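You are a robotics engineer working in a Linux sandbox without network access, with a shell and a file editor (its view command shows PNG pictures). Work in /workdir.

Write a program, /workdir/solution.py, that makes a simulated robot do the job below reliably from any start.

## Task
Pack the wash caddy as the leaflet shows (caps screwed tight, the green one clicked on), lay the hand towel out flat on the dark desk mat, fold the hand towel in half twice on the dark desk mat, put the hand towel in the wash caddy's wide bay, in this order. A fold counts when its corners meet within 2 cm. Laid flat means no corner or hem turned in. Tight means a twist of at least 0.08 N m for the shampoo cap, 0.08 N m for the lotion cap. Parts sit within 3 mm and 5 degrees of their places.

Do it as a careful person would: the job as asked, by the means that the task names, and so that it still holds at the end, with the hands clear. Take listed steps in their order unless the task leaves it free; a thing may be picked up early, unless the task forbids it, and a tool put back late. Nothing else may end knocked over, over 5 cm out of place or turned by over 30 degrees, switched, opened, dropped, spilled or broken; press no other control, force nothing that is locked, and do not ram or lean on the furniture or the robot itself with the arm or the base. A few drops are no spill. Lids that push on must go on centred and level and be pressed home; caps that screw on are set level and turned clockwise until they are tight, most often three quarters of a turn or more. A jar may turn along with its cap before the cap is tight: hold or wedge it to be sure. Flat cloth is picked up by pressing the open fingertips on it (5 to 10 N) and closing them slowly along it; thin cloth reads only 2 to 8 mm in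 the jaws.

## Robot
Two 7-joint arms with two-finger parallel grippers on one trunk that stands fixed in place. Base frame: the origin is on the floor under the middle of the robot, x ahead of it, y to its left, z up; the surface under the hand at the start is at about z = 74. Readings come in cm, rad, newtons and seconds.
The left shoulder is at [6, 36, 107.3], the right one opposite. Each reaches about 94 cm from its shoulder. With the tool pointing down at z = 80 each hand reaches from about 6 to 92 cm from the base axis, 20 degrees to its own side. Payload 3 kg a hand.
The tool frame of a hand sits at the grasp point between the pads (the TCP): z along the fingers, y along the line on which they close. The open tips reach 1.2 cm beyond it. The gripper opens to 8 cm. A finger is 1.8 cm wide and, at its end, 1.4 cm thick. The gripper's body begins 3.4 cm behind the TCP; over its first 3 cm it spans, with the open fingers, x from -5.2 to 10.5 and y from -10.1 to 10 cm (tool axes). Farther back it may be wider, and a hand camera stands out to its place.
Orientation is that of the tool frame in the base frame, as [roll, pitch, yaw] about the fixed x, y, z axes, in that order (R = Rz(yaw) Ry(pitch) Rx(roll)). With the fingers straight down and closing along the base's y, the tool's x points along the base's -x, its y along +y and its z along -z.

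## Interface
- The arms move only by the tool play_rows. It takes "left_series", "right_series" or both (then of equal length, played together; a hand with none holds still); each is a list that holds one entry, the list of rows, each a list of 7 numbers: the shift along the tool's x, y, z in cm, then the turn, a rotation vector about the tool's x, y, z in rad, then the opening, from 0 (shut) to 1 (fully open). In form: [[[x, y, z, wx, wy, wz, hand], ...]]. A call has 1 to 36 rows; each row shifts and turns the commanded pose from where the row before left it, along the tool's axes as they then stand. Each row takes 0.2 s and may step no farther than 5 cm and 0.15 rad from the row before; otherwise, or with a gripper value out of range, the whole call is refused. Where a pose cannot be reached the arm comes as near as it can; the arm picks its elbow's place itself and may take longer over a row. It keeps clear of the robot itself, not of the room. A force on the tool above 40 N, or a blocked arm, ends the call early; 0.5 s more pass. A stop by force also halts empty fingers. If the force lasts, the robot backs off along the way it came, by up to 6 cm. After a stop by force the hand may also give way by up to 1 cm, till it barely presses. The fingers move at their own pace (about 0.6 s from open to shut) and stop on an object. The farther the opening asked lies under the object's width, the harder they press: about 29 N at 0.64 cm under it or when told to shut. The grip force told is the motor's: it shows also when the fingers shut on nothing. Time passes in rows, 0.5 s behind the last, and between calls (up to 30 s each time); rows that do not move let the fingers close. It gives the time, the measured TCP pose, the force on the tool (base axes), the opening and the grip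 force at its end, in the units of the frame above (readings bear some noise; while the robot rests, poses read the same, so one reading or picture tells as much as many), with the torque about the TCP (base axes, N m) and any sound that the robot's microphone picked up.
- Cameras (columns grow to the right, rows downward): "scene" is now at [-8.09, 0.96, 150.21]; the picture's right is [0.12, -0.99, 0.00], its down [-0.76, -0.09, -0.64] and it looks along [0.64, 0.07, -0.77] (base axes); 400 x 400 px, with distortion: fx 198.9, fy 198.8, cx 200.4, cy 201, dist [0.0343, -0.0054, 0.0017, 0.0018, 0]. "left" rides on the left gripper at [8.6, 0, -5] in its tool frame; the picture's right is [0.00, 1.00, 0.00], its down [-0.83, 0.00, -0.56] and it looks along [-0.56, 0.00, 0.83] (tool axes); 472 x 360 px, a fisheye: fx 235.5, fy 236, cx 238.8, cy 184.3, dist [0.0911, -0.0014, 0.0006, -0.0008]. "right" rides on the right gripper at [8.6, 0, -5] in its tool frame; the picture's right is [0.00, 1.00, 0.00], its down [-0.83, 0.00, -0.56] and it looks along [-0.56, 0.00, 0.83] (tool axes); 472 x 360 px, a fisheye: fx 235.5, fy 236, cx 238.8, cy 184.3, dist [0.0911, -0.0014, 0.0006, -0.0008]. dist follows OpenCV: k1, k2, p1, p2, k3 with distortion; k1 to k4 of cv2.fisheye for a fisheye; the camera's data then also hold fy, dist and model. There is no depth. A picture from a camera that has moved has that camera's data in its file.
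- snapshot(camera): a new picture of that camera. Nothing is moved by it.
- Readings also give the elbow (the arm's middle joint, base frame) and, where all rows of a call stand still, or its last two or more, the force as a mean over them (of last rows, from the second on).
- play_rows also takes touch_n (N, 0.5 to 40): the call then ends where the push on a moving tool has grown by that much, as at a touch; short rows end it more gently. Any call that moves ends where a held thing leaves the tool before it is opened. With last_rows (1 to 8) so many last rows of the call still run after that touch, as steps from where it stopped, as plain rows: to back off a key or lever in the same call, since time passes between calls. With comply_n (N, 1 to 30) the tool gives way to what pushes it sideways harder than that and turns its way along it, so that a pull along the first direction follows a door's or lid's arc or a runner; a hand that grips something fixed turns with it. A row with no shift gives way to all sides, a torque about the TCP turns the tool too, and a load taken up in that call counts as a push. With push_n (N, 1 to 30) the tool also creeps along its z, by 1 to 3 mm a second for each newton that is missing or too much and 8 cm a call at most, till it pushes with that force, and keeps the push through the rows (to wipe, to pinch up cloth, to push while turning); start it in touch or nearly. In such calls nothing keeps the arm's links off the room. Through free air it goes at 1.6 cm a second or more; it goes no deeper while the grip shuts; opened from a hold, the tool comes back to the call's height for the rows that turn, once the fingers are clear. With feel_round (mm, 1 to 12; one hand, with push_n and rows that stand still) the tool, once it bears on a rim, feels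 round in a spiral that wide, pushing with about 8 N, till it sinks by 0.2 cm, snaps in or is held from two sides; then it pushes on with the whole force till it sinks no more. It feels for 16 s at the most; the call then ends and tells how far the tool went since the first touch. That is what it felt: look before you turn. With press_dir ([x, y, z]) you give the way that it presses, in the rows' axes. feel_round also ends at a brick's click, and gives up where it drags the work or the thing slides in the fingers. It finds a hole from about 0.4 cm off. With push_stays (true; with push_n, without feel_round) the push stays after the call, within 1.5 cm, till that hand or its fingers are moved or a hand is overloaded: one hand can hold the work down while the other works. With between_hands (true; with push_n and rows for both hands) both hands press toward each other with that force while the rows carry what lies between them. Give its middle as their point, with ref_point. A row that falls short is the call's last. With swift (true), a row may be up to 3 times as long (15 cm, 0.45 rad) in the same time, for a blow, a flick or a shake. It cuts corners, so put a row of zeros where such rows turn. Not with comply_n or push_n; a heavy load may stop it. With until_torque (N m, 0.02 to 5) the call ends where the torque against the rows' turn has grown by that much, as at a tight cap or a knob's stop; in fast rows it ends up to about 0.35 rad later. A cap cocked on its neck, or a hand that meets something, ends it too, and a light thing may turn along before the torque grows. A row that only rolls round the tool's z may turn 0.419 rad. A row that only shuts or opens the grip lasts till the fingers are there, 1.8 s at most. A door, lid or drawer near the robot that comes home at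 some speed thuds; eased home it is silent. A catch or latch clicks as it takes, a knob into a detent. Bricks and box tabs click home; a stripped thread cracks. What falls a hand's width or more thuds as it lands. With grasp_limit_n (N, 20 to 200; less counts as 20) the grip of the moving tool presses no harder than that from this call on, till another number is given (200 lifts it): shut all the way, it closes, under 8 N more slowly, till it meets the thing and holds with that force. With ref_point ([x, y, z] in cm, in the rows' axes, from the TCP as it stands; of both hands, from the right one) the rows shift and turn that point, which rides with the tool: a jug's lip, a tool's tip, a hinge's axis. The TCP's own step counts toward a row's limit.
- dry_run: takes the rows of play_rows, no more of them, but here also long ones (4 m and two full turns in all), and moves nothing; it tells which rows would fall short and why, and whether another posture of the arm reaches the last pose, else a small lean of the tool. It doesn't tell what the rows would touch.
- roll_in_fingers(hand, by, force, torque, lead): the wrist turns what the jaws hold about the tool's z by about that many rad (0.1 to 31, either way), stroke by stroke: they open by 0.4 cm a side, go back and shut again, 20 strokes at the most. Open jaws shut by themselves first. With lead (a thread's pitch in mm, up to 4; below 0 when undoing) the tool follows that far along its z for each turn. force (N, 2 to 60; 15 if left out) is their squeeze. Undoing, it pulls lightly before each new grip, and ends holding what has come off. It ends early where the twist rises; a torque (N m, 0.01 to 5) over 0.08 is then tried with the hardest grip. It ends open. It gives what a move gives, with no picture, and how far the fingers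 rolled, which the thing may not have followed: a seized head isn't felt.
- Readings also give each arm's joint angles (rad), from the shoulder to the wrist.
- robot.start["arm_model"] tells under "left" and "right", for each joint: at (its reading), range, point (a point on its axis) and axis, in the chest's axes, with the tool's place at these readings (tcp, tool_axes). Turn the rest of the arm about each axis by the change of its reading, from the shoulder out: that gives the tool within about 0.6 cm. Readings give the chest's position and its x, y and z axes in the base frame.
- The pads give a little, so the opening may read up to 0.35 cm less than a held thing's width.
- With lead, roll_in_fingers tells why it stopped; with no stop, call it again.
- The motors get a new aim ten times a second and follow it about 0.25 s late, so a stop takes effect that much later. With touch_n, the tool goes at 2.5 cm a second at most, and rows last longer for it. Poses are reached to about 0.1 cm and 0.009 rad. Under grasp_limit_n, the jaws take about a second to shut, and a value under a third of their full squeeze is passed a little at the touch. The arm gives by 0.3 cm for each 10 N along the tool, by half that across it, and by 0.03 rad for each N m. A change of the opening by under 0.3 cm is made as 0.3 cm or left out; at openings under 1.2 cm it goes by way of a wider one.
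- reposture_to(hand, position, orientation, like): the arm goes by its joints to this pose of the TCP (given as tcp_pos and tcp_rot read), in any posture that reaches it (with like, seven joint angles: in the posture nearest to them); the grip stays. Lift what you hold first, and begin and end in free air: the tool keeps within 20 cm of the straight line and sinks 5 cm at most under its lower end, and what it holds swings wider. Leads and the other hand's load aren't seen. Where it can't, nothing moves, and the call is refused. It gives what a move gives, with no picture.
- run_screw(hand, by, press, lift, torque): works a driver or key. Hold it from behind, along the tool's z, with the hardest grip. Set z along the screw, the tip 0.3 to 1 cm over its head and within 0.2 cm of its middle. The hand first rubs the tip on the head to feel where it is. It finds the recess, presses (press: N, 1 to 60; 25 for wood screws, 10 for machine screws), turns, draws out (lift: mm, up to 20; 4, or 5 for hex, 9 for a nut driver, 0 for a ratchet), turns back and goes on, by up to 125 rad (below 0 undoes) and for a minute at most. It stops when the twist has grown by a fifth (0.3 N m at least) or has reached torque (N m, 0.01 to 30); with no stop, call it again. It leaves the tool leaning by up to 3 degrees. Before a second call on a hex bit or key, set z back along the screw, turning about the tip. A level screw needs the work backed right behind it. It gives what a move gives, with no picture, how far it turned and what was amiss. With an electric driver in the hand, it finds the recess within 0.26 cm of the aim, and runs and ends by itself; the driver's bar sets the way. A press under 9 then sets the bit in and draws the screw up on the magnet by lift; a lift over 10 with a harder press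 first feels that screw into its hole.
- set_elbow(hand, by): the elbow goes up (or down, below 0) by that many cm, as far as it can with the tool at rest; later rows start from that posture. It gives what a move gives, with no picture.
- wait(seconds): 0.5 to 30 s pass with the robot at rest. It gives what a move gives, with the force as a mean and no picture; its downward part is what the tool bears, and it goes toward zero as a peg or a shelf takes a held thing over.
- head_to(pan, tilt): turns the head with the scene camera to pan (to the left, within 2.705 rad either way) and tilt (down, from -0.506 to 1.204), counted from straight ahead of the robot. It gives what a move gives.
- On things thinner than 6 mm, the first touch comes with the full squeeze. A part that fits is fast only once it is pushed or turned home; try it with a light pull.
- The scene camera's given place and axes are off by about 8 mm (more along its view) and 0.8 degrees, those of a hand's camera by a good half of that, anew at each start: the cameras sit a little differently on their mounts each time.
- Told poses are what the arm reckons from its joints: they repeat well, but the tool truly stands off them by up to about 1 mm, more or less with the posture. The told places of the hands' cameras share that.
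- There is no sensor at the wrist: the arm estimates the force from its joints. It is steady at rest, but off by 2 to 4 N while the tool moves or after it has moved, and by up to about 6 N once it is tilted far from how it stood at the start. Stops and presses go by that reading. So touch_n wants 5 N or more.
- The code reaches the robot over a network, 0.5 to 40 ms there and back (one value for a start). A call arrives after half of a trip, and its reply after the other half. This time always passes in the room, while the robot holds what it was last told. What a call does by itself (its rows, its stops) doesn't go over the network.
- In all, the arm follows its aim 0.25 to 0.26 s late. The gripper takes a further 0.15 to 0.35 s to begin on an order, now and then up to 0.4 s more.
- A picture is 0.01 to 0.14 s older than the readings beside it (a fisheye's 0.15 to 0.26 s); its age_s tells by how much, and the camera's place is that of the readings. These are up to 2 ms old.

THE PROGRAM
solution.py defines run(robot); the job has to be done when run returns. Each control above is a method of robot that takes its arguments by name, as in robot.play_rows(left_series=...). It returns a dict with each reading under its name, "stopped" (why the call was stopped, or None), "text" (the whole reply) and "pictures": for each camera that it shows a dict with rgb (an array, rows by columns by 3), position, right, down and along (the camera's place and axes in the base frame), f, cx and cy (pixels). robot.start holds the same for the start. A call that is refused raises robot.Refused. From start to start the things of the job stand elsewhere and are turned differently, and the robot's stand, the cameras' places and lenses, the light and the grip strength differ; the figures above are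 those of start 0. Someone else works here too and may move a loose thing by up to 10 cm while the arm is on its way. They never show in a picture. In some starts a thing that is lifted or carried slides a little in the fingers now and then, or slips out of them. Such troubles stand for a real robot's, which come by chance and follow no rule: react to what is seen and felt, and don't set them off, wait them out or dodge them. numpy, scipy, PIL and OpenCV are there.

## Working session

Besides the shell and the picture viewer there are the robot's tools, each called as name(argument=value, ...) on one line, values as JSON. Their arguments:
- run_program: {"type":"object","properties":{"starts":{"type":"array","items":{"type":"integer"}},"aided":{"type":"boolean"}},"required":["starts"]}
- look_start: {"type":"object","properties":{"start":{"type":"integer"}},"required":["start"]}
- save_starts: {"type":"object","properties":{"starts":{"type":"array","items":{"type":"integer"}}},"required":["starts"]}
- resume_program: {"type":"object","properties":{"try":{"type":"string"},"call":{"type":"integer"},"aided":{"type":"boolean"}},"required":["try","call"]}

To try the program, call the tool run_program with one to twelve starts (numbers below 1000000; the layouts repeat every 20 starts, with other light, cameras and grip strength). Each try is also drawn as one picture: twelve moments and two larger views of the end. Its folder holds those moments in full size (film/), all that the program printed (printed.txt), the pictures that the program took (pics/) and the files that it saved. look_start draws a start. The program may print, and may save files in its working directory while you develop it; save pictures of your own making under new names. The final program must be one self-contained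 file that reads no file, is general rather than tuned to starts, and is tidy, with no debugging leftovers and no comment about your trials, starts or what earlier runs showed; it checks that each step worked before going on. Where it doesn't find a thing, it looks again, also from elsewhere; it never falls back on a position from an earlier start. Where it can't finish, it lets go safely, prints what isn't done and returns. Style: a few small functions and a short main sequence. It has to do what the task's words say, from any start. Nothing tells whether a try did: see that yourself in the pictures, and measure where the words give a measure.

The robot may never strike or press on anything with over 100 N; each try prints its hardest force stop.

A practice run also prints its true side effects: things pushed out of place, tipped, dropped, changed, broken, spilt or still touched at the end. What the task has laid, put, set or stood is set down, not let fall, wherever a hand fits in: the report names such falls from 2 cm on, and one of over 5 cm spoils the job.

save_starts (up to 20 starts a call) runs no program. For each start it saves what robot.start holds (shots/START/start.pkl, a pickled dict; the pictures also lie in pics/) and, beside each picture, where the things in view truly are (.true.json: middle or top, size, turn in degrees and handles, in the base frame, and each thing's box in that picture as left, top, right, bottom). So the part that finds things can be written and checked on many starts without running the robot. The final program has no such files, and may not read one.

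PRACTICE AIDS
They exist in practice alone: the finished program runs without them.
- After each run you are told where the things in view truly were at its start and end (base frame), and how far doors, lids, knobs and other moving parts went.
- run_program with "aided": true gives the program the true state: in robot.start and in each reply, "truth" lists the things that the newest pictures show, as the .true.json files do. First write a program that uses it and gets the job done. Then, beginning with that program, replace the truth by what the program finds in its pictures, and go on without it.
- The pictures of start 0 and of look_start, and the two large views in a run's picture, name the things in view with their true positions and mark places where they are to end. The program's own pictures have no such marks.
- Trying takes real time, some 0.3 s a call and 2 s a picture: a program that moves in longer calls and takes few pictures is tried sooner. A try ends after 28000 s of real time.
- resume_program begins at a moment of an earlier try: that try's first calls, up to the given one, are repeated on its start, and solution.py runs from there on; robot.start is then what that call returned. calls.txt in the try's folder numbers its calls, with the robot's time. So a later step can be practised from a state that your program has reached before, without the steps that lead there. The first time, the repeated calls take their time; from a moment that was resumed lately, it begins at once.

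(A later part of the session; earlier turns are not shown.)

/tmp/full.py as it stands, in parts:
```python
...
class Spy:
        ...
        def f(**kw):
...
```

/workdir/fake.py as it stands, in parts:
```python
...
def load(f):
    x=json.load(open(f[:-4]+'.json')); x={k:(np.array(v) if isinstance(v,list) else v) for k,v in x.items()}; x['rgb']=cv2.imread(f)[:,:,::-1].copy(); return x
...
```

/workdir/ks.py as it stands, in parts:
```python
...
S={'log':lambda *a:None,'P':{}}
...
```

View /workdir/runs/039_start152/film.png

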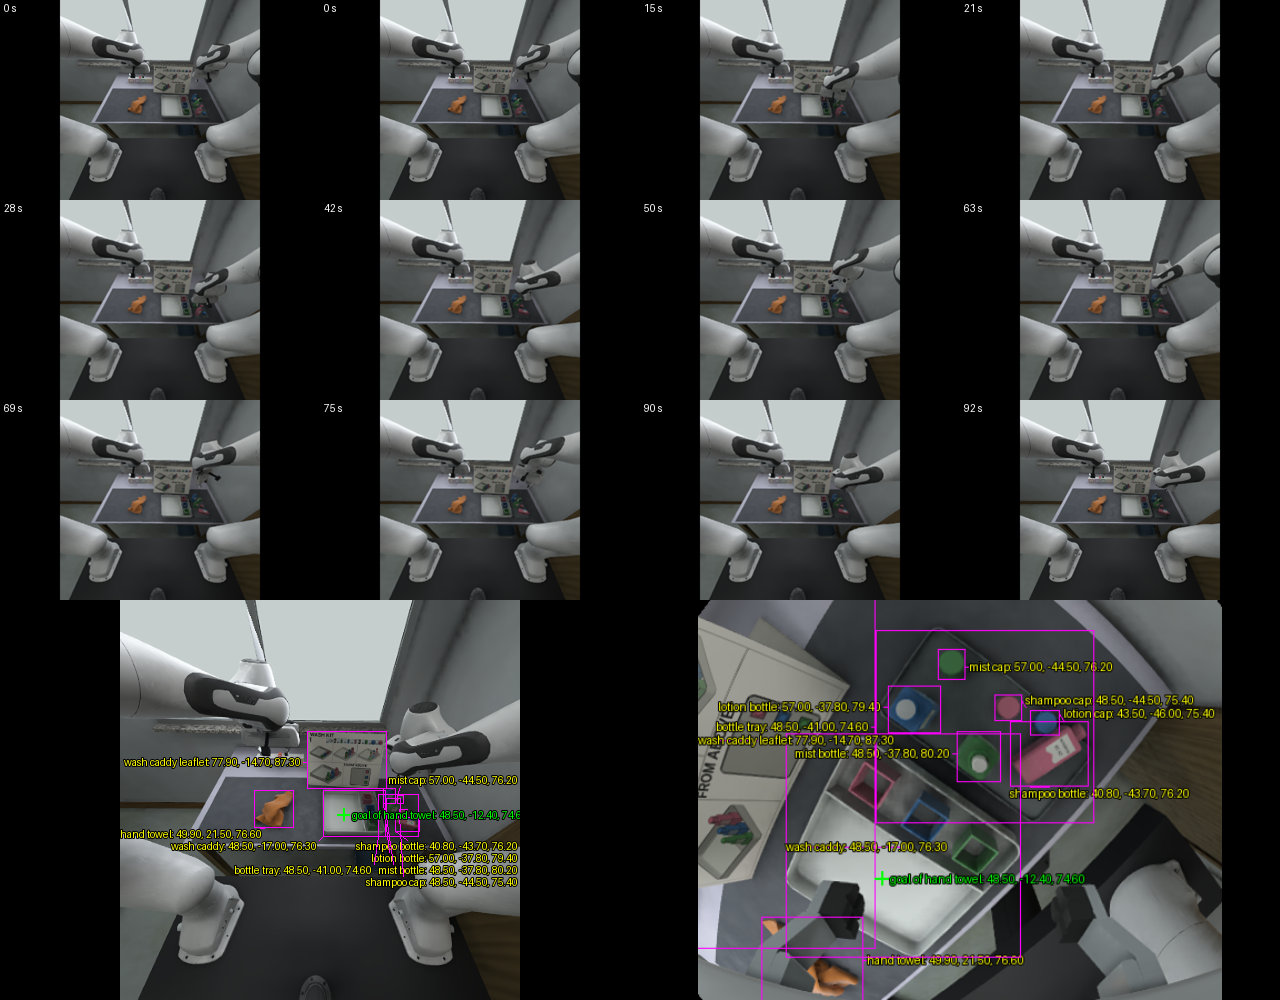

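View /workdir/runs/039_start142/film.png

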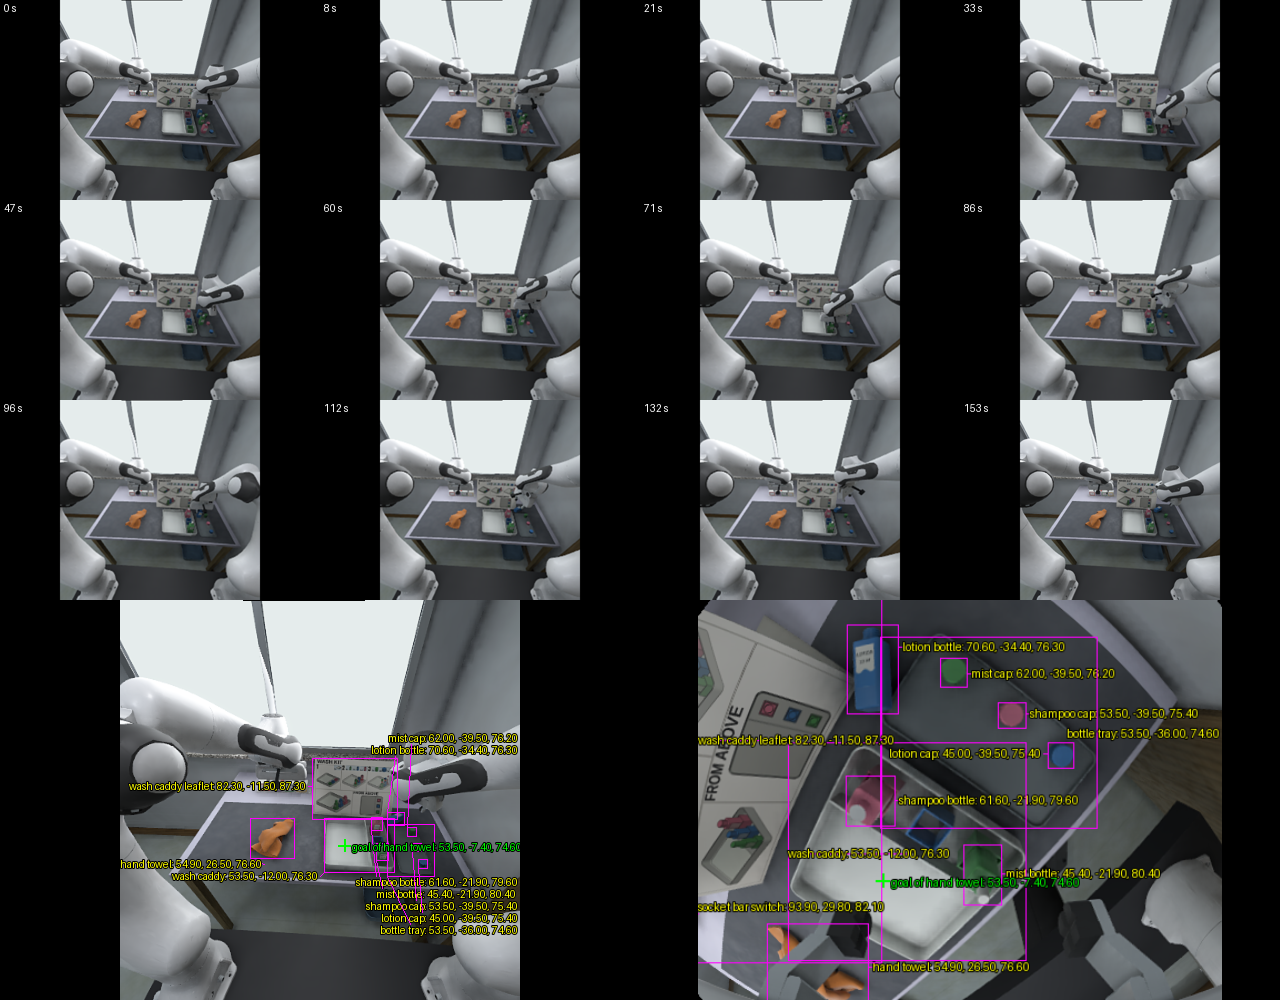

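```bash
cd /workdir && grep -l "left the tool" runs/*/printed.txt runs/*/log.txt 2>/dev/null | tr '\n' ' '; echo; for f in $(grep -l "left the tool" runs/*/log.txt); do echo == $f; grep -B4 -A1 "left the tool" $f | cut -c1-250 | head -14; done | head -120; echo; grep -H "left the tool\|slipped" runs/029*/printed.txt runs/039*/printed.txt; ls runs | cut -d_ -f1 | uniq -c | tr '\n' ' '
```

```text
runs/014_start21/printed.txt runs/014_start23/printed.txt runs/014_start26/printed.txt runs/014_start29/printed.txt runs/014_start33/printed.txt runs/017_start3/printed.txt runs/019_start7/printed.txt runs/022_start1/printed.txt runs/022_start19/printed.txt runs/022_start3/printed.txt runs/022_start7/printed.txt runs/022_start8/printed.txt runs/022_start9/printed.txt runs/028_start83/printed.txt runs/028_start93/printed.txt runs/028_start99/printed.txt runs/029_start119/printed.txt runs/038_start115/printed.txt runs/038_start139/printed.txt runs/039_start142/printed.txt runs/039_start152/printed.txt runs/004_start17/log.txt runs/005_start4/log.txt runs/014_start21/log.txt runs/014_start23/log.txt runs/014_start26/log.txt runs/014_start29/log.txt runs/014_start33/log.txt runs/017_start3/log.txt runs/019_start7/log.txt runs/022_start1/log.txt runs/022_start19/log.txt runs/022_start3/log.txt runs/022_start7/log.txt runs/022_start8/log.txt runs/022_start9/log.txt runs/023_start7/log.txt runs/028_start83/log.txt runs/028_start93/log.txt runs/028_start99/log.txt runs/038_start115/log.txt runs/038_start139/log.txt 
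== runs/004_start17/log.txt
  #11 t=44.7 r=162  {'touch_n': 5} r:p[53.91, 0.44, 75.87] F[0.7, -0.8, 1.5] g3.99 q[0.4, 0.7, 0.2, 2.0, -0.3, 0.5, -0.7] stopped in row 6 (right hand): the force on the tool changed by as much as was asked; the commanded pose now lies on the row's l
  #12 t=46.5 r=167  {'touch_n': 5} l:p[53.49, 41.28, 75.61] F[-0.9, -0.1, 3.7] g3.99 q[0.1, 0.5, -0.2, 2.4, 0.3, 0.3, 1.3] stopped in row 6 (left hand): the force on the tool changed by as much as was asked; the commanded pose now lies on the row's l
  #13 t=54.6 r=192  {'push_n': 7, 'press_dir': [0.0, 0.0, 1.0]} r:p[53.96, 0.48, 75.79] F[-0.1, -0.4, 7.3] g0.53 q[0.4, 0.7, 0.2, 2.0, -0.3, 0.5, -0.7]
  #14 t=58.3 r=206  {'push_n': 7, 'press_dir': [0.0, 0.0, 1.0]} l:p[53.5, 41.24, 75.57] F[-1.1, -1.7, 7.0] g0.0 q[0.1, 0.5, -0.2, 2.4, 0.3, 0.2, 1.3]
  #15 t=59.4 r=209   l:p[51.17, 44.06, 84.87] F[1.2, 0.5, 0.9] g0.0 q[0.1, 0.2, -0.3, 2.5, 0.1, 0.4, 1.3] r:p[51.34, 6.95, 84.68] F[0.7, -1.3, 0.0] g0.0 q[0.5, 0.6, 0.3, 1.9, -0.3, 0.7, -0.7] stopped in row 4 (right hand): the held thing left the too
  #16 snap scene
== runs/005_start4/log.txt
  #26 t=148.8 r=72  {'touch_n': 5} r:p[64.42, 7.24, 75.63] F[2.0, 1.3, 1.2] g4.0 q[0.5, 1.0, 0.2, 1.4, -0.3, 0.8, -0.9] stopped in row 5 (right hand): the force on the tool changed by as much as was asked; the commanded pose now lies on the row's lin
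  #27 t=149.7 r=74  {'push_n': 7} r:p[64.44, 7.26, 75.55] F[0.7, 1.3, 5.5] g4.0 q[0.5, 1.0, 0.2, 1.4, -0.3, 0.8, -0.9]
  #28 snap right
  #29 t=152.3 r=83  {'push_n': 7} r:p[62.51, 7.07, 75.56] F[3.3, 1.3, 6.1] g0.51 q[0.4, 1.0, 0.2, 1.5, -0.3, 0.7, -0.8]
  #30 t=153.2 r=86   r:p[62.44, 7.06, 77.72] F[0.6, 1.2, -1.7] g0.0 q[0.4, 0.9, 0.3, 1.5, -0.3, 0.8, -0.8] stopped in row 3 (right hand): the held thing left the tool; the commanded pose is now the measured one
  #31 snap right
== runs/014_start21/log.txt
AIM [('bottle', 'green')] 1.0 [[-0.03, 0.03]]
  #84 t=158.6 r=345   r:p[58.07, -42.92, 87.9] F[0.9, 0.5, -0.7] g6.21 q[-0.0, 0.3, -0.1, 2.1, 0.0, 0.9, -0.1]
  #85 t=161.1 r=349  {'touch_n': 8} r:p[58.07, -42.9, 82.92] F[1.5, 0.2, -1.7] g6.21 q[-0.0, 0.4, -0.1, 2.1, 0.0, 0.8, -0.1]
  #86 t=162.6 r=353   r:p[58.05, -42.89, 82.9] F[1.6, 0.2, -1.2] g3.55 q[-0.0, 0.4, -0.1, 2.1, 0.0, 0.8, -0.1]
  #87 t=164.0 r=356   r:p[58.05, -42.89, 85.02] F[-0.5, 1.1, -1.2] g2.56 q[-0.0, 0.4, -0.1, 2.1, 0.0, 0.9, -0.1] stopped in row 3 (right hand): the held thing left the tool; the commanded pose is now the measured one
TROUBLE stopped in row 3 (right hand): the held thing left the tool; the commanded pose is now the measured one
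  #88 t=165.5 r=359   r:p[58.06, -42.89, 85.02] F[-0.3, 1.0, -1.5] g5.54 q[-0.0, 0.4, -0.1, 2.1, 0.0, 0.9, -0.1]
--
  #272 snap right
  #273 t=530.8 r=1317   r:p[50.12, -31.77, 89.63] F[2.1, 0.0, -3.1] g3.52 q[0.7, 0.1, -0.6, 2.4, 0.1, 0.9, 0.0]
  #274 snap right
AIM ['caddy'] 0.29 [[-1.54, 0.03]]
  #275 t=535.1 r=1332   r:p[54.45, -41.89, 102.11] F[0.6, 2.6, -2.1] g2.21 q[0.7, -0.2, -0.7, 2.4, -0.4, 0.9, -1.4] heard: thud stopped in row 20 (right hand): the held thing left the tool; the commanded pose is now the measured one
  #276 t=539.1 r=1339   r:p[57.83, -43.28, 86.0] F[1.4, 1.7, -0.2] g0.0 q[0.5, 0.5, -0.7, 2.1, 0.3, 0.9, -0.3]
== runs/014_start23/log.txt
  #70 snap right
AIM ['caddy'] 0.26 [[0.01, -0.05]]
  #71 t=126.8 r=279   r:p[49.36, -46.62, 102.02] F[-2.5, 0.6, 0.1] g3.52 q[0.3, -0.3, -0.5, 2.5, -0.5, 0.9, -1.4]
  #72 snap right
  #73 t=128.4 r=284   r:p[50.2, -45.95, 102.98] F[-2.0, 0.5, 1.2] g0.0 q[0.3, -0.2, -0.4, 2.4, -0.3, 1.0, -1.0] heard: thud stopped in row 7 (right hand): the held thing left the tool; the commanded pose is now the measured one
TROUBLE stopped in row 7 (right hand): the held thing left the tool; the commanded pose is now the measured one
  #74 t=130.1 r=286   r:p[50.17, -45.98, 102.99] F[-1.4, -0.2, 0.3] g5.54 q[0.3, -0.2, -0.4, 2.4, -0.3, 1.0, -1.0]
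== runs/014_start26/log.txt
  #104 snap right
  #105 t=198.6 r=460   r:p[35.24, -36.74, 89.63] F[-0.3, 0.4, -3.6] g3.51 q[0.1, -0.3, -0.2, 2.9, -0.1, 0.8, 0.0]
  #106 snap right
AIM ['caddy'] 0.25 [[0.13, 0.04]]
  #107 t=200.2 r=467   r:p[35.5, -37.36, 102.05] F[0.2, 2.1, 0.8] g0.0 q[0.1, -0.6, -0.1, 2.7, -0.1, 1.2, -0.0] stopped in row 5 (right hand): the held thing left the tool; the commanded pose is now the measured one
TROUBLE stopped in row 5 (right hand): the held thing left the tool; the commanded pose is now the measured one
  #108 t=201.9 r=471   r:p[35.5, -37.36, 102.06] F[0.2, 1.9, 0.9] g5.53 q[0.1, -0.6, -0.1, 2.7, -0.1, 1.2, -0.0] heard: thud, thud
== runs/014_start29/log.txt
  #205 t=394.0 r=980   r:p[39.44, -31.64, 102.01] F[1.0, 0.3, 0.1] g3.5 q[0.4, -0.6, -0.1, 2.8, -0.4, 1.0, -1.1]
  #206 snap right
  #207 t=398.0 r=992   r:p[41.44, -29.69, 103.12] F[1.9, -0.9, -0.2] g3.5 q[0.1, -0.4, 0.0, 2.5, 0.0, 1.2, 0.1]
  #208 snap right
  #209 t=399.7 r=998   r:p[43.94, -28.2, 102.57] F[-1.7, -0.5, -0.4] g0.0 q[0.1, -0.4, 0.1, 2.5, 0.2, 1.1, 0.7] heard: thud stopped in row 7 (right hand): the held thing left the tool; the commanded pose is now the measured one
TROUBLE stopped in row 7 (right hand): the held thing left the tool; the commanded pose is now the measured one
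  #210 t=401.2 r=1001   r:p[43.92, -28.2, 102.54] F[-1.5, -0.8, 0.7] g5.47 q[0.1, -0.4, 0.1, 2.5, 0.2, 1.1, 0.7]
== runs/014_start33/log.txt
  #315 snap right
AIM ['caddy'] 0.29 [[0.05, 0.1]]
  #316 t=611.0 r=1469   r:p[39.56, -36.67, 101.96] F[0.6, -0.6, -2.1] g3.51 q[0.4, -0.6, -0.3, 2.8, -0.5, 1.1, -1.2]
  #317 snap right
  #318 t=613.1 r=1475   r:p[40.68, -35.66, 103.09] F[0.3, -1.0, 1.5] g0.88 q[0.3, -0.5, -0.2, 2.6, -0.2, 1.2, -0.5] heard: thud stopped in row 9 (right hand): the held thing left the tool; the commanded pose is now the measured one
  #319 t=615.6 r=1479   r:p[43.77, -37.37, 85.9] F[-0.4, -0.8, 0.4] g0.0 q[0.2, 0.0, -0.2, 2.6, 0.0, 0.7, -0.0]
  #320 t=617.5 r=1481  {'touch_n': 6} r:p[43.79, -37.38, 82.42] F[1.0, 0.3, 1.1] g0.0 q[0.2, 0.1, -0.2, 2.6, 0.1, 0.6, -0.1]
TROUBLE stopped in row 9 (right hand): the held thing left the tool; the commanded pose is now the measured one
  #321 t=619.3 r=1483   r:p[43.79, -37.38, 82.45] F[0.9, 0.2, 1.0] g5.46 q[0.2, 0.1, -0.2, 2.6, 0.1, 0.6, -0.1]
== runs/017_start3/log.txt
  #47 t=131.3 r=444   r:p[62.57, -0.79, 75.33] F[1.0, -0.5, 1.4] g0.42 q[0.3, 0.9, 0.3, 1.7, -0.4, 0.7, -1.0]
  #48 t=133.1 r=455  {'touch_n': 5} l:p[61.5, 45.75, 78.29] F[-0.2, 1.1, -2.8] g4.0 q[0.1, 0.6, -0.2, 2.1, 0.3, 0.5, -2.2] stopped in row 6 (left hand): the force on the tool changed by as much as was asked; the commanded pose now lies on the row's l
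  #49 t=134.2 r=461  {'push_n': 7, 'press_dir': [0.0, -0.0, 1.0]} l:p[61.46, 45.67, 77.23] F[-2.3, 2.4, 0.5] g4.0 q[0.1, 0.6, -0.2, 2.1, 0.3, 0.4, -2.2]
  #50 t=138.1 r=486  {'push_n': 7, 'press_dir': [0.0, -0.0, 1.0]} l:p[61.67, 45.73, 75.58] F[0.3, 2.4, 6.6] g0.24 q[0.0, 0.6, -0.2, 2.1, 0.3, 0.4, -2.2]
  #51 t=139.2 r=492   l:p[61.44, 45.68, 76.62] F[-0.7, 1.6, -1.9] g0.0 q[0.0, 0.6, -0.2, 2.1, 0.2, 0.4, -2.2] r:p[62.55, -0.79, 76.81] F[0.6, 0.1, -0.2] g0.42 q[0.3, 0.8, 0.3, 1.7, -0.4, 0.7, -1.0] stopped in row 3 (left hand): the held thing left th
TROUBLE stopped in row 3 (left hand): the held thing left the tool; the commanded pose is now the measured one
  #52 t=140.9 r=499   l:p[61.44, 45.68, 76.63] F[-0.8, 1.5, -1.7] g5.01 q[0.0, 0.6, -0.2, 2.1, 0.2, 0.4, -2.2] r:p[62.56, -0.79, 76.82] F[0.6, 0.0, 0.0] g5.01 q[0.3, 0.8, 0.3, 1.7, -0.4, 0.7, -1.0]
== runs/019_start7/log.txt
VAR {'o': 8, 'f': 10, 'f2': 6, 's': 0, 'turn': 1.57}
  #34 t=293.0 r=365   l:p[59.98, 11.4, 79.47] F[-1.6, -0.2, -2.2] g7.97 q[0.8, 0.6, -0.3, 2.0, 0.4, 0.6, 0.1] stops so far: 2, the hardest at 40 N
  #35 t=294.4 r=373  {'touch_n': 5} l:p[60.0, 11.47, 78.25] F[-1.1, -1.8, -0.6] g7.97 q[0.8, 0.6, -0.3, 2.0, 0.4, 0.5, 0.1] stops so far: 2, the hardest at 40 N stopped in row 4 (left hand): the force on the tool changed by as much as was asked; the 
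  #36 t=296.0 r=381  {'push_n': 10} l:p[59.99, 11.41, 77.35] F[-2.5, 0.0, 8.0] g7.94 q[0.8, 0.7, -0.3, 2.0, 0.4, 0.5, 0.1] stops so far: 2, the hardest at 40 N
  #37 t=301.1 r=414  {'push_n': 10} l:p[60.17, 11.26, 77.34] F[-1.7, -1.7, 5.7] g3.78 q[0.7, 0.7, -0.3, 2.0, 0.4, 0.5, 0.1] stops so far: 2, the hardest at 40 N stopped in row 7 (left hand): the held thing left the tool; the commanded pose is now the
== runs/022_start1/log.txt
  #43 t=112.6 r=299   l:p[48.99, 35.78, 80.33] F[1.0, 0.0, 1.0] g3.99 q[-0.0, 0.3, 0.1, 2.7, 0.6, -0.0, -0.7]
  #44 t=115.5 r=305  {'touch_n': 5} l:p[49.01, 35.79, 75.77] F[-0.2, -0.8, 1.9] g3.99 q[-0.2, 0.5, 0.3, 2.6, 0.6, -0.2, -0.7] stopped in row 10 (left hand): the force on the tool changed by as much as was asked; the commanded pose now lies on the row
  #45 t=116.7 r=309  {'push_n': 7, 'press_dir': [0.2, -0.0, 0.98]} l:p[49.06, 35.8, 75.68] F[-1.2, -1.0, 6.1] g3.99 q[-0.2, 0.5, 0.3, 2.6, 0.6, -0.2, -0.7]
  #46 t=120.2 r=323  {'push_n': 7, 'press_dir': [0.2, -0.0, 0.98]} l:p[49.08, 35.79, 75.7] F[1.0, -1.2, 7.5] g0.0 q[-0.2, 0.5, 0.3, 2.6, 0.6, -0.2, -0.7]
  #47 t=121.2 r=325   l:p[48.98, 35.79, 76.93] F[-0.2, -0.8, 0.5] g0.0 q[-0.2, 0.4, 0.3, 2.7, 0.6, -0.1, -0.7] stopped in row 3 (left hand): the held thing left the tool; the commanded pose is now the measured one
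TROUBLE stopped in row 3 (left hand): the held thing left the tool; the commanded pose is now the measured one
  #48 t=122.9 r=327   l:p[48.99, 35.77, 76.93] F[-0.4, -0.7, 0.4] g4.98 q[-0.2, 0.4, 0.3, 2.7, 0.6, -0.1, -0.7]
--
  #54 t=133.6 r=346  {'push_n': 7, 'press_dir': [0.2, 0.0, 0.98]} l:p[48.72, 35.68, 75.65] F[-1.1, -1.3, 6.8] g3.95 q[-0.2, 0.5, 0.3, 2.6, 0.9, -0.1, -1.1]
  #55 t=138.1 r=361  {'push_n': 7, 'press_dir': [0.2, 0.0, 0.98]} l:p[48.73, 35.73, 75.65] F[-1.0, -1.3, 6.9] g0.38 q[-0.2, 0.5, 0.4, 2.6, 0.9, -0.1, -1.1]
  #56 t=139.3 r=368   l:p[48.7, 35.63, 77.05] F[-0.5, -1.7, -0.2] g0.38 q[-0.1, 0.4, 0.3, 2.6, 0.9, -0.1, -1.1]
PINCH [0.38]
  #57 t=141.4 r=378   l:p[56.25, 38.21, 101.46] F[-0.1, 0.0, -0.1] g0.0 q[0.2, -0.1, -0.3, 2.4, 0.0, 0.7, 0.0] stopped in row 8 (left hand): the held thing left the tool; the commanded pose is now the measured one
TROUBLE stopped in row 8 (left hand): the held thing left the tool; the commanded pose is now the measured one
== runs/022_start19/log.txt
  #43 t=105.2 r=289   l:p[49.67, 31.5, 80.3] F[-1.0, 2.0, 0.7] g4.0 q[0.0, 0.3, 0.1, 2.7, 0.4, -0.0, -0.5]
  #44 t=108.0 r=296  {'touch_n': 5} l:p[49.76, 31.43, 75.69] F[-0.5, -0.3, 2.2] g4.0 q[-0.0, 0.5, 0.2, 2.6, 0.4, -0.1, -0.5] stopped in row 10 (left hand): the force on the tool changed by as much as was asked; the commanded pose now lies on the row'
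  #45 t=109.1 r=300  {'push_n': 7, 'press_dir': [0.2, -0.0, 0.98]} l:p[49.76, 31.4, 75.61] F[-2.3, -0.6, 7.5] g4.0 q[-0.0, 0.5, 0.2, 2.6, 0.4, -0.1, -0.5]
  #46 t=113.6 r=317  {'push_n': 7, 'press_dir': [0.2, -0.0, 0.98]} l:p[49.76, 31.49, 75.69] F[-0.2, -0.9, 6.4] g0.0 q[-0.0, 0.5, 0.2, 2.6, 0.4, -0.2, -0.5]
  #47 t=114.6 r=320   l:p[49.7, 31.46, 76.83] F[-1.6, 0.3, 0.0] g0.0 q[-0.0, 0.4, 0.2, 2.6, 0.4, -0.1, -0.5] stopped in row 3 (left hand): the held thing left the tool; the commanded pose is now the measured one
TROUBLE stopped in row 3 (left hand): the held thing left the tool; the commanded pose is now the measured one
  #48 t=116.1 r=323   l:p[49.71, 31.46, 76.83] F[-1.5, 0.3, 0.2] g5.04 q[-0.0, 0.4, 0.2, 2.6, 0.4, -0.1, -0.5]
--
  #66 t=167.1 r=452  {'push_n': 7, 'press_dir': [0.0, 0.0, 1.0]} r:p[51.22, -0.02, 75.54] F[-0.6, -1.5, 7.1] g0.46 q[0.4, 0.7, 0.3, 2.1, -0.4, 0.5, -0.1]
  #67 t=170.1 r=465  {'touch_n': 5} l:p[81.12, 32.65, 75.63] F[-0.7, 0.7, 2.2] g4.0 q[0.0, 1.1, 0.1, 1.2, -0.1, 0.9, -2.2] stopped in row 11 (left hand): the force on the tool changed by as much as was asked; the commanded pose now lies on the row's 
  #68 t=171.2 r=469  {'push_n': 7, 'press_dir': [0.0, 0.0, 1.0]} l:p[81.14, 32.63, 75.52] F[-1.9, 0.9, 6.0] g4.0 q[0.0, 1.1, 0.1, 1.2, -0.1, 0.9, -2.2]
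  #69 t=175.9 r=485  {'push_n': 7, 'press_dir': [0.0, 0.0, 1.0]} l:p[81.23, 32.64, 75.55] F[-0.8, 1.4, 7.3] g0.0 q[0.0, 1.1, 0.1, 1.2, -0.1, 0.9, -2.2]
  #70 t=176.9 r=489   l:p[81.11, 32.72, 76.63] F[0.0, 2.3, 1.0] g0.0 q[0.0, 1.1, 0.1, 1.2, -0.1, 0.9, -2.2] r:p[51.18, 0.02, 77.01] F[0.7, -0.9, -1.0] g0.42 q[0.4, 0.6, 0.3, 2.1, -0.4, 0.5, -0.1] stopped in row 3 (left hand): the held thing left the 
TROUBLE stopped in row 3 (left hand): the held thing left the tool; the commanded pose is now the measured one
== runs/022_start3/log.txt
  #43 t=117.6 r=317   l:p[44.44, 30.83, 80.39] F[-0.7, 2.9, -0.8] g4.0 q[0.1, 0.2, 0.2, 2.8, 0.9, -0.1, -0.8]
  #44 t=120.5 r=324  {'touch_n': 5} l:p[44.59, 30.8, 75.76] F[0.1, 1.7, 0.8] g4.0 q[-0.2, 0.5, 0.5, 2.7, 0.8, -0.3, -0.8] stopped in row 10 (left hand): the force on the tool changed by as much as was asked; the commanded pose now lies on the row's l
  #45 t=121.6 r=328  {'push_n': 7, 'press_dir': [0.2, -0.0, 0.98]} l:p[44.59, 30.81, 75.66] F[1.1, 0.5, 7.1] g4.0 q[-0.2, 0.5, 0.5, 2.7, 0.7, -0.3, -0.8]
  #46 t=130.5 r=358  {'push_n': 7, 'press_dir': [0.2, -0.0, 0.98]} l:p[44.6, 30.84, 75.67] F[-2.1, 0.4, 7.3] g0.11 q[-0.2, 0.5, 0.5, 2.7, 0.7, -0.3, -0.8]
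  #47 t=131.4 r=362   l:p[44.58, 30.83, 76.91] F[-0.8, 1.6, -1.1] g0.01 q[-0.2, 0.4, 0.4, 2.7, 0.8, -0.2, -0.8] stopped in row 3 (left hand): the held thing left the tool; the commanded pose is now the measured one
TROUBLE stopped in row 3 (left hand): the held thing left the tool; the commanded pose is now the measured one
  #48 t=132.9 r=364   l:p[44.58, 30.82, 76.91] F[-0.8, 1.4, -1.1] g4.96 q[-0.2, 0.4, 0.4, 2.7, 0.8, -0.2, -0.8]
--
  #73 t=204.0 r=572   l:p[67.34, 26.38, 80.4] F[-1.0, 3.1, -2.5] g3.98 q[0.3, 0.6, -0.1, 1.9, 0.1, 0.6, -2.7]
  #74 t=207.0 r=579  {'touch_n': 5} l:p[67.46, 26.36, 75.64] F[-2.7, 2.8, 1.4] g3.98 q[0.3, 0.7, -0.1, 1.9, 0.1, 0.5, -2.7] stopped in row 11 (left hand): the force on the tool changed by as much as was asked; the commanded pose now lies on the row's
  #75 t=208.1 r=583  {'push_n': 7, 'press_dir': [0.0, -0.0, 1.0]} l:p[67.43, 26.36, 75.58] F[-4.1, 2.3, 5.1] g3.98 q[0.3, 0.7, -0.1, 1.9, 0.1, 0.5, -2.7]
  #76 t=218.4 r=619  {'push_n': 7, 'press_dir': [0.0, -0.0, 1.0]} l:p[67.51, 26.36, 75.57] F[-1.2, 2.4, 7.1] g0.27 q[0.3, 0.7, -0.1, 1.9, 0.1, 0.5, -2.7]

runs/029_start119/printed.txt:trying again: stopped in row 3 (left hand): the held thing left the tool; the commanded pose is now the measured one
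runs/039_start142/printed.txt:trying again: stopped in row 4 (right hand): the held thing left the tool; the commanded pose is now the measured one
runs/039_start152/printed.txt:trying again: stopped in row 5 (right hand): the held thing left the tool; the commanded pose is now the measured one
      1 002       2 003      12 004       1 005       1 006       1 007       1 008       1 009       1 010       1 011       1 012       2 013       8 014       6 015       3 016      12 017      12 018       1 019       1 020       1 021      12 022      12 023      12 024      12 025      12 026      12 027      12 028      12 029       6 030       1 031       1 032       1 033       1 034       1 035       1 036       1 037      12 038      12 039 
```

```bash
cd /workdir && sed -n '14,24p' runs/039_start152/calls.txt; echo; sed -n '44,54p' runs/039_start142/calls.txt; echo; sed -n '44,100p' runs/039_start141/calls.txt | tr '\n' ';'; python3 -c "
import pickle
s=pickle.load(open('shots/0/start.pkl','rb')); m=s['arm_model']['right']
for k,v in m.items(): print(k,v)
"
```

```text
14 27.8 s play_rows
15 27.8 s snapshot
16 28.8 s play_rows
17 31.5 s play_rows
18 33.2 s play_rows
19 34.1 s play_rows
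20 35.6 s play_rows
21 37.3 s play_rows
22 38.0 s play_rows
23 42.0 s play_rows
24 42.0 s snapshot

44 85.7 s play_rows
45 85.8 s snapshot
46 90.8 s play_rows
47 90.8 s snapshot
48 91.7 s play_rows
49 94.5 s play_rows
50 96.0 s play_rows
51 96.9 s play_rows
52 98.4 s play_rows
53 100.1 s play_rows
54 100.8 s play_rows

44 86.1 s play_rows;45 86.1 s snapshot;46 91.2 s play_rows;47 91.2 s snapshot;48 92.2 s play_rows;49 95.0 s play_rows;50 97.0 s play_rows;51 97.9 s play_rows;52 100.2 s play_rows;53 101.2 s play_rows;54 103.2 s play_rows;55 119.9 s play_rows;56 122.2 s play_rows;57 123.5 s play_rows;58 125.1 s play_rows;59 126.2 s play_rows;60 130.4 s play_rows;61 130.4 s snapshot;62 134.4 s play_rows;63 134.4 s snapshot;64 138.0 s play_rows;65 138.0 s snapshot;66 143.2 s play_rows;67 143.2 s snapshot;68 144.2 s play_rows;69 146.7 s play_rows;70 148.3 s play_rows;71 149.2 s play_rows;72 151.5 s play_rows;73 152.4 s play_rows;74 154.4 s play_rows;75 171.1 s play_rows;76 173.6 s play_rows;77 175.0 s play_rows;78 176.6 s play_rows;79 177.7 s play_rows;80 181.8 s play_rows;81 181.8 s snapshot;82 185.8 s play_rows;83 185.8 s snapshot;84 189.4 s play_rows;85 189.4 s snapshot;86 194.3 s play_rows;87 194.4 s snapshot;88 195.3 s play_rows;89 198.0 s play_rows;90 200.1 s play_rows;91 201.0 s play_rows;92 203.5 s play_rows;93 206.7 s play_rows;94 208.2 s play_rows;95 209.3 s play_rows;96 213.4 s play_rows;97 213.5 s snapshot;98 217.4 s play_rows;99 217.5 s snapshot;100 221.0 s play_rows;at [0.2625, 0.1206, 0.08639, 1.94133, -0.01169, 1.08106, 0.35343]
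range [[-2.86234, 2.86234], [-1.72788, 1.72788], [-2.86234, 2.86234], [0.10472, 3.03687], [-2.86234, 2.86234], [-0.57596, 3.12414], [-3.64774, 2.07694]]
point [[6.0, -36.0, 0.0], [6.0, -36.0, 0.0], [9.67, -35.01, 31.37], [17.36, -32.21, 30.38], [52.82, -19.22, 19.57], [52.82, -19.22, 19.57], [61.06, -16.18, 8.86]]
axis [[0.0, 0.0, 1.0], [-0.2595, 0.9657, 0.0], [0.1161, 0.0312, 0.9927], [-0.3412, 0.9399, 0.0104], [0.8274, 0.3055, -0.4712], [-0.3464, 0.9381, 0.0001], [-0.0008, -0.0002, -1.0]]
slides [False, False, False, False, False, False, False]
tcp [61.06, -16.18, -1.14]
tool_axes [[-1.0, -0.0003, 0.0008], [-0.0003, 1.0, -0.0002], [-0.0008, -0.0002, -1.0]]
```

```bash
cd /workdir && for f in runs/028_start{83,93,99}/log.txt runs/038_start{115,139}/log.txt; do echo == $f; grep -B6 -A3 "right hand): the held thing left" $f | cut -c1-200 | head -14; done; grep -H "trying again" runs/015*/printed.txt runs/028*/printed.txt runs/029*/printed.txt runs/038*/printed.txt | grep -v "pinch" | cut -c1-170
```

```text
== runs/028_start83/log.txt
== runs/028_start93/log.txt
  #281 t=740.1 r=1846  {'touch_n': 5} l:p[44.16, 40.18, 75.7] F[-1.0, 1.3, 3.7] g4.98 q[2.0, -0.6, -2.4, 2.6, -0.8, 0.2, -1.6] stopped in row 12 (left hand): the force on the tool changed by as much a
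  #282 t=741.4 r=1850  {'push_n': 7, 'press_dir': [0.2, -0.08, 0.98]} l:p[44.17, 40.18, 75.69] F[-0.6, 0.9, 5.4] g4.95 q[2.0, -0.6, -2.4, 2.6, -0.8, 0.3, -1.6]
  #283 t=744.5 r=1859  {'push_n': 7, 'press_dir': [0.2, -0.08, 0.98]} l:p[46.54, 39.14, 75.62] F[-1.4, 2.5, 6.7] g0.42 q[2.0, -0.6, -2.4, 2.6, -0.9, 0.2, -1.6]
  #284 t=745.6 r=1862   l:p[46.49, 39.15, 76.93] F[0.6, 1.1, -1.8] g0.39 q[2.0, -0.6, -2.3, 2.6, -0.8, 0.2, -1.6] r:p[34.19, 9.92, 76.94] F[0.3, -0.8, -1.6] g0.36 q[0.8, 0.6, 0.2, 2.2, -0.6, 0.4, 0.4]
PINCH [0.36, 0.39]
  #285 t=747.5 r=1868   l:p[46.6, 39.19, 86.97] F[0.7, 1.0, -1.3] g0.39 q[1.4, -0.5, -1.7, 2.7, -0.6, 0.5, -1.8] r:p[34.11, 9.85, 86.92] F[2.4, 0.4, -2.1] g0.36 q[0.7, 0.3, 0.4, 2.3, -0.4, 0.6, 0.2]
  #286 t=749.5 r=1875   l:p[30.35, 47.58, 102.55] F[0.5, 0.5, 0.2] g0.39 q[0.3, -1.1, -0.7, 2.9, -0.6, 1.3, -1.6] r:p[27.35, 17.95, 102.53] F[0.9, -0.4, -1.3] g0.0 q[0.7, 0.2, 0.6, 2.0, -0.1, 1.0, -0.
TROUBLE stopped in row 7 (right hand): the held thing left the tool; the commanded pose is now the measured one
  #287 t=753.1 r=1887   l:p[33.3, 47.65, 78.97] F[0.7, 0.8, 1.3] g0.36 q[1.8, -0.2, -2.4, 2.9, -0.8, 0.2, -1.5]
  #288 t=754.8 r=1891   l:p[33.29, 47.6, 78.98] F[-0.4, 0.3, 0.2] g5.52 q[1.8, -0.2, -2.4, 2.9, -0.8, 0.2, -1.5]
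  #289 t=756.8 r=1894   l:p[33.29, 47.67, 82.01] F[0.8, 0.1, -0.3] g5.52 q[1.6, 0.1, -1.9, 3.0, 0.4, 0.3, -2.3]
== runs/028_start99/log.txt
== runs/038_start115/log.txt
== runs/038_start139/log.txt
runs/028_start83/printed.txt:trying again: stopped in row 3 (left hand): the held thing left the tool; the commanded pose is now the measured one
runs/028_start89/printed.txt:trying again: ('cap', 'blue') has moved
runs/028_start93/printed.txt:trying again: stopped in row 7 (right hand): the held thing left the tool; the commanded pose is now the measured one
runs/028_start99/printed.txt:trying again: stopped in row 3 (left hand): the held thing left the tool; the commanded pose is now the measured one
runs/029_start103/printed.txt:trying again: ('cap', 'pink') has moved
runs/029_start119/printed.txt:trying again: stopped in row 3 (left hand): the held thing left the tool; the commanded pose is now the measured one
runs/038_start113/printed.txt:trying again: ('cap', 'pink') has moved
runs/038_start115/printed.txt:trying again: ('cap', 'pink') has moved
runs/038_start115/printed.txt:trying again: stopped in row 3 (left hand): the held thing left the tool; the commanded pose is now the measured one
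runs/038_start115/printed.txt:trying again: stopped in row 3 (left hand): the held thing left the tool; the commanded pose is now the measured one
runs/038_start139/printed.txt:trying again: stopped in row 3 (left hand): the held thing left the tool; the commanded pose is now the measured one
```

```bash
cd /workdir && cat mont.py; ls runs/039_start141/pics | grep png | sed -n '18,40p' | tr '\n' ' '; python3 mont.py a 3 1.0 runs/039_start152/pics/03{0,2,5,7}_right.png runs/039_start152/pics/04{0,3}_right.png
```

```text
import sys, cv2, numpy as np
def mont(files, cols, out, scale=1.0, labels=None):
    ims=[cv2.imread(f) if isinstance(f,str) else f for f in files]
    ims=[cv2.resize(i,None,fx=scale,fy=scale,interpolation=cv2.INTER_CUBIC if scale>1 else cv2.INTER_AREA) for i in ims]
    h=max(i.shape[0] for i in ims); w=max(i.shape[1] for i in ims)
    rows=(len(ims)+cols-1)//cols
    M=np.zeros((rows*h,cols*w,3),np.uint8)
    for k,i in enumerate(ims):
        r,c=divmod(k,cols); M[r*h:r*h+i.shape[0],c*w:c*w+i.shape[1]]=i
        if labels: cv2.putText(M,str(labels[k]),(c*w+4,r*h+16),0,0.5,(0,255,255),1)
    cv2.imwrite(out,M)
if __name__=='__main__':
    out=sys.argv[1]; cols=int(sys.argv[2]); sc=float(sys.argv[3]); fs=sys.argv[4:]
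    mont(fs,cols,out,sc,[f.split('/')[-1][:-4] for f in fs])
058_right.png 061_right.png 079_right.png 082_right.png 084_right.png 087_right.png 104_right.png 106_right.png 108_right.png 111_right.png 122_right.png 124_right.png 127_right.png 129_right.png 137_right.png 139_right.png 142_right.png 144_right.png 151_right.png 164_right.png 167_right.png 169_right.png 171_right.png Traceback (most recent call last):
  File "/workdir/mont.py", line 14, in <module>
    mont(fs,cols,out,sc,[f.split('/')[-1][:-4] for f in fs])
    ~~~~^^^^^^^^^^^^^^^^^^^^^^^^^^^^^^^^^^^^^^^^^^^^^^^^^^^^
  File "/workdir/mont.py", line 11, in mont
    cv2.imwrite(out,M)
    ~~~~~~~~~~~^^^^^^^
cv2.error: OpenCV(4.12.0) /io/opencv/modules/imgcodecs/src/loadsave.cpp:1051: error: (-2:Unspecified error) could not find a writer for the specified extension in function 'imwrite_'
```

```bash
cd /workdir && python3 mont.py v/a.png 3 1.0 runs/039_start152/pics/03{0,2,5,7}_right.png runs/039_start152/pics/04{0,3}_right.png && python3 mont.py v/b.png 3 1.0 runs/039_start141/pics/{054,056,058,061,079,082,084,087,104}_right.png 2>&1 | tail -1; ls runs/039_start141/pics | grep png | sed -n '10,20p' | tr '\n' ' '
```

```text
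016_right.png 019_right.png 032_right.png 034_right.png 037_right.png 040_right.png 053_right.png 055_right.png 058_right.png 061_right.png 079_right.png 
```

View /workdir/v/a.png

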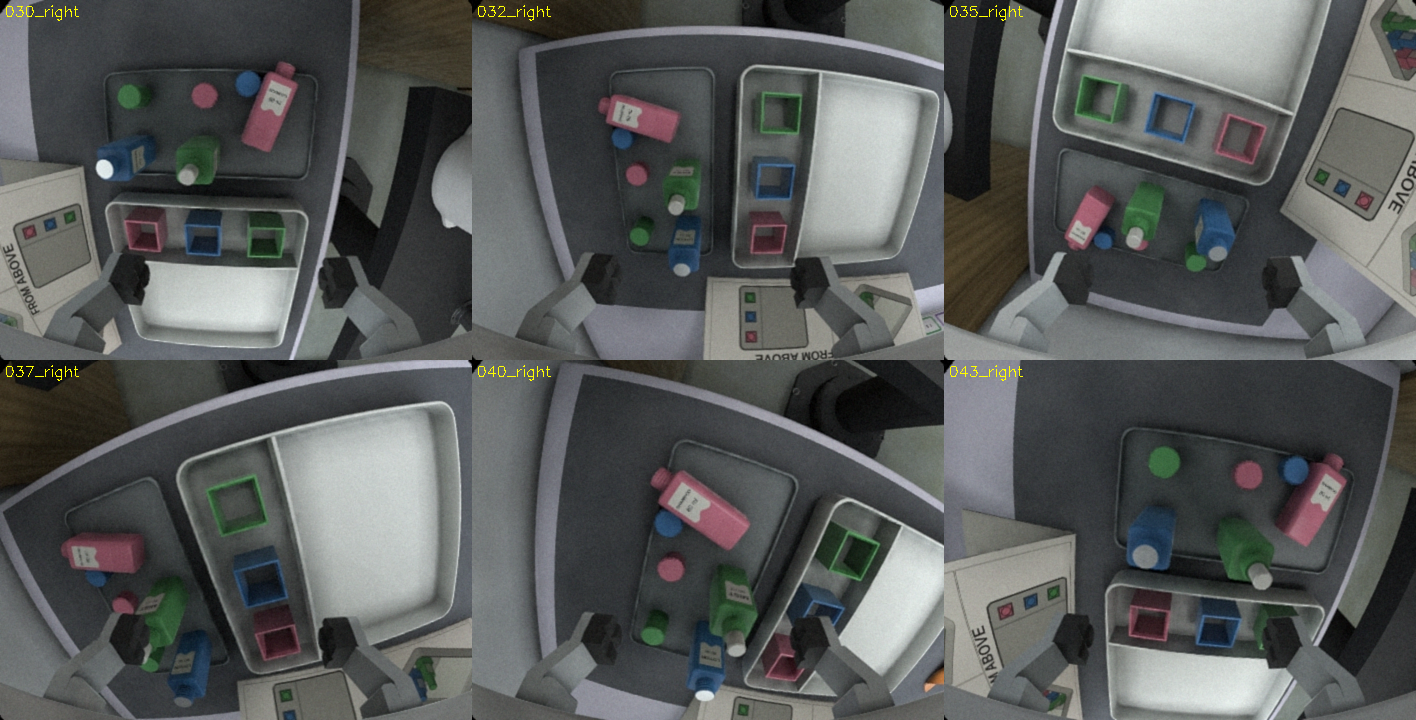

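```bash
cd /workdir && python3 mont.py v/a.png 3 1.0 runs/039_start141/pics/{053,055,058,061,082,087,104,108,111}_right.png 2>&1 | tail -1; cat > k141.py <<'E'
import sys,glob,numpy as np
from ks import S,load
d='runs/039_start141/pics/'
fs=sorted(glob.glob(d+'*_right.png'))[1:]
mount=np.zeros(8)
V=lambda n:S['View'](load(d+f'{n:03d}_right.png'),mount)
print([f[-13:-10] for f in fs][:30])
ns=[int(f[-13:-10]) for f in fs]
vs=[V(n) for n in ns[:6]]; mid=np.array([58.5,-40])
k=S['fit_kit'](vs,S['search_kit'](vs,mid),True); print(mount.round(3))
def show(k): print({(t if t=='caddy' else t[0][0]+t[1][0]):v.round(2).tolist() for t,v in k.items()})
show(k)
for g in ([32,34,37],[53,55,58],[79,82,84],[104,106,108],[122,124,127]):
    vs=[V(n) for n in g]; k=S['fit_kit'](vs,S['search_kit'](vs,mid)); show(k)
E
python3 k141.py
```

```text
['003', '006', '008', '011', '013', '016', '019', '032', '034', '037', '040', '053', '055', '058', '061', '079', '082', '084', '087', '104', '106', '108', '111', '122', '124', '127', '129', '137', '139', '142']
[ 0.321  0.015 -0.311  0.     0.004 -0.002 -0.001 -0.   ]
{'caddy': [58.37, -31.75, 74.61, 0.0], 'bp': [49.88, -42.76, 74.39, -0.0], 'cp': [58.35, -49.49, 74.4, 0.02], 'bg': [58.37, -42.74, 74.39, 0.0], 'cg': [66.88, -49.47, 74.4, 0.08], 'bb': [66.85, -42.75, 74.39, -0.01], 'cb': [49.88, -49.47, 74.38, 0.13]}
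{'caddy': [58.38, -31.75, 74.6, -0.0], 'bp': [66.46, -31.66, 74.6, 0.01], 'cp': [58.38, -49.45, 74.4, 0.05], 'bg': [58.39, -42.75, 74.39, -0.02], 'cg': [66.87, -49.46, 74.4, -0.01], 'bb': [66.86, -42.75, 74.4, 0.01], 'cb': [49.89, -49.45, 74.4, -0.01]}
{'caddy': [58.37, -31.75, 74.6, 0.0], 'bp': [66.45, -31.67, 74.6, 0.01], 'cp': [58.37, -49.46, 74.4, -0.02], 'bg': [50.18, -31.74, 74.59, 0.01], 'cg': [66.88, -49.47, 74.4, -0.04], 'bb': [66.85, -42.75, 74.4, 0.01], 'cb': [49.86, -49.47, 74.4, 0.1]}
{'caddy': [58.37, -31.75, 74.6, 0.0], 'bp': [66.46, -31.67, 74.6, 0.01], 'cp': [58.37, -49.49, 74.4, 0.03], 'bg': [50.19, -31.72, 74.59, 0.02], 'cg': [66.89, -49.47, 74.39, -0.04], 'bb': [65.05, -42.62, 74.39, 0.02], 'cb': [49.88, -49.46, 74.39, 0.15]}
{'caddy': [58.38, -31.76, 74.6, 0.0], 'bp': [66.44, -31.69, 74.6, -0.0], 'cp': [58.36, -49.45, 74.4, 0.02], 'bg': [50.19, -31.72, 74.59, 0.02], 'cg': [66.86, -49.46, 74.4, -0.05], 'bb': [63.84, -42.63, 74.4, 0.03], 'cb': [49.88, -49.46, 74.4, -0.01]}
{'caddy': [58.36, -31.76, 74.6, 0.0], 'bp': [66.45, -31.66, 74.6, 0.0], 'cp': [58.38, -49.46, 74.39, 0.05], 'bg': [50.18, -31.73, 74.59, 0.01], 'cg': [66.88, -49.46, 74.39, -0.0], 'bb': [58.33, -31.7, 74.59, 0.01], 'cb': [49.89, -49.47, 74.39, 0.08]}
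```

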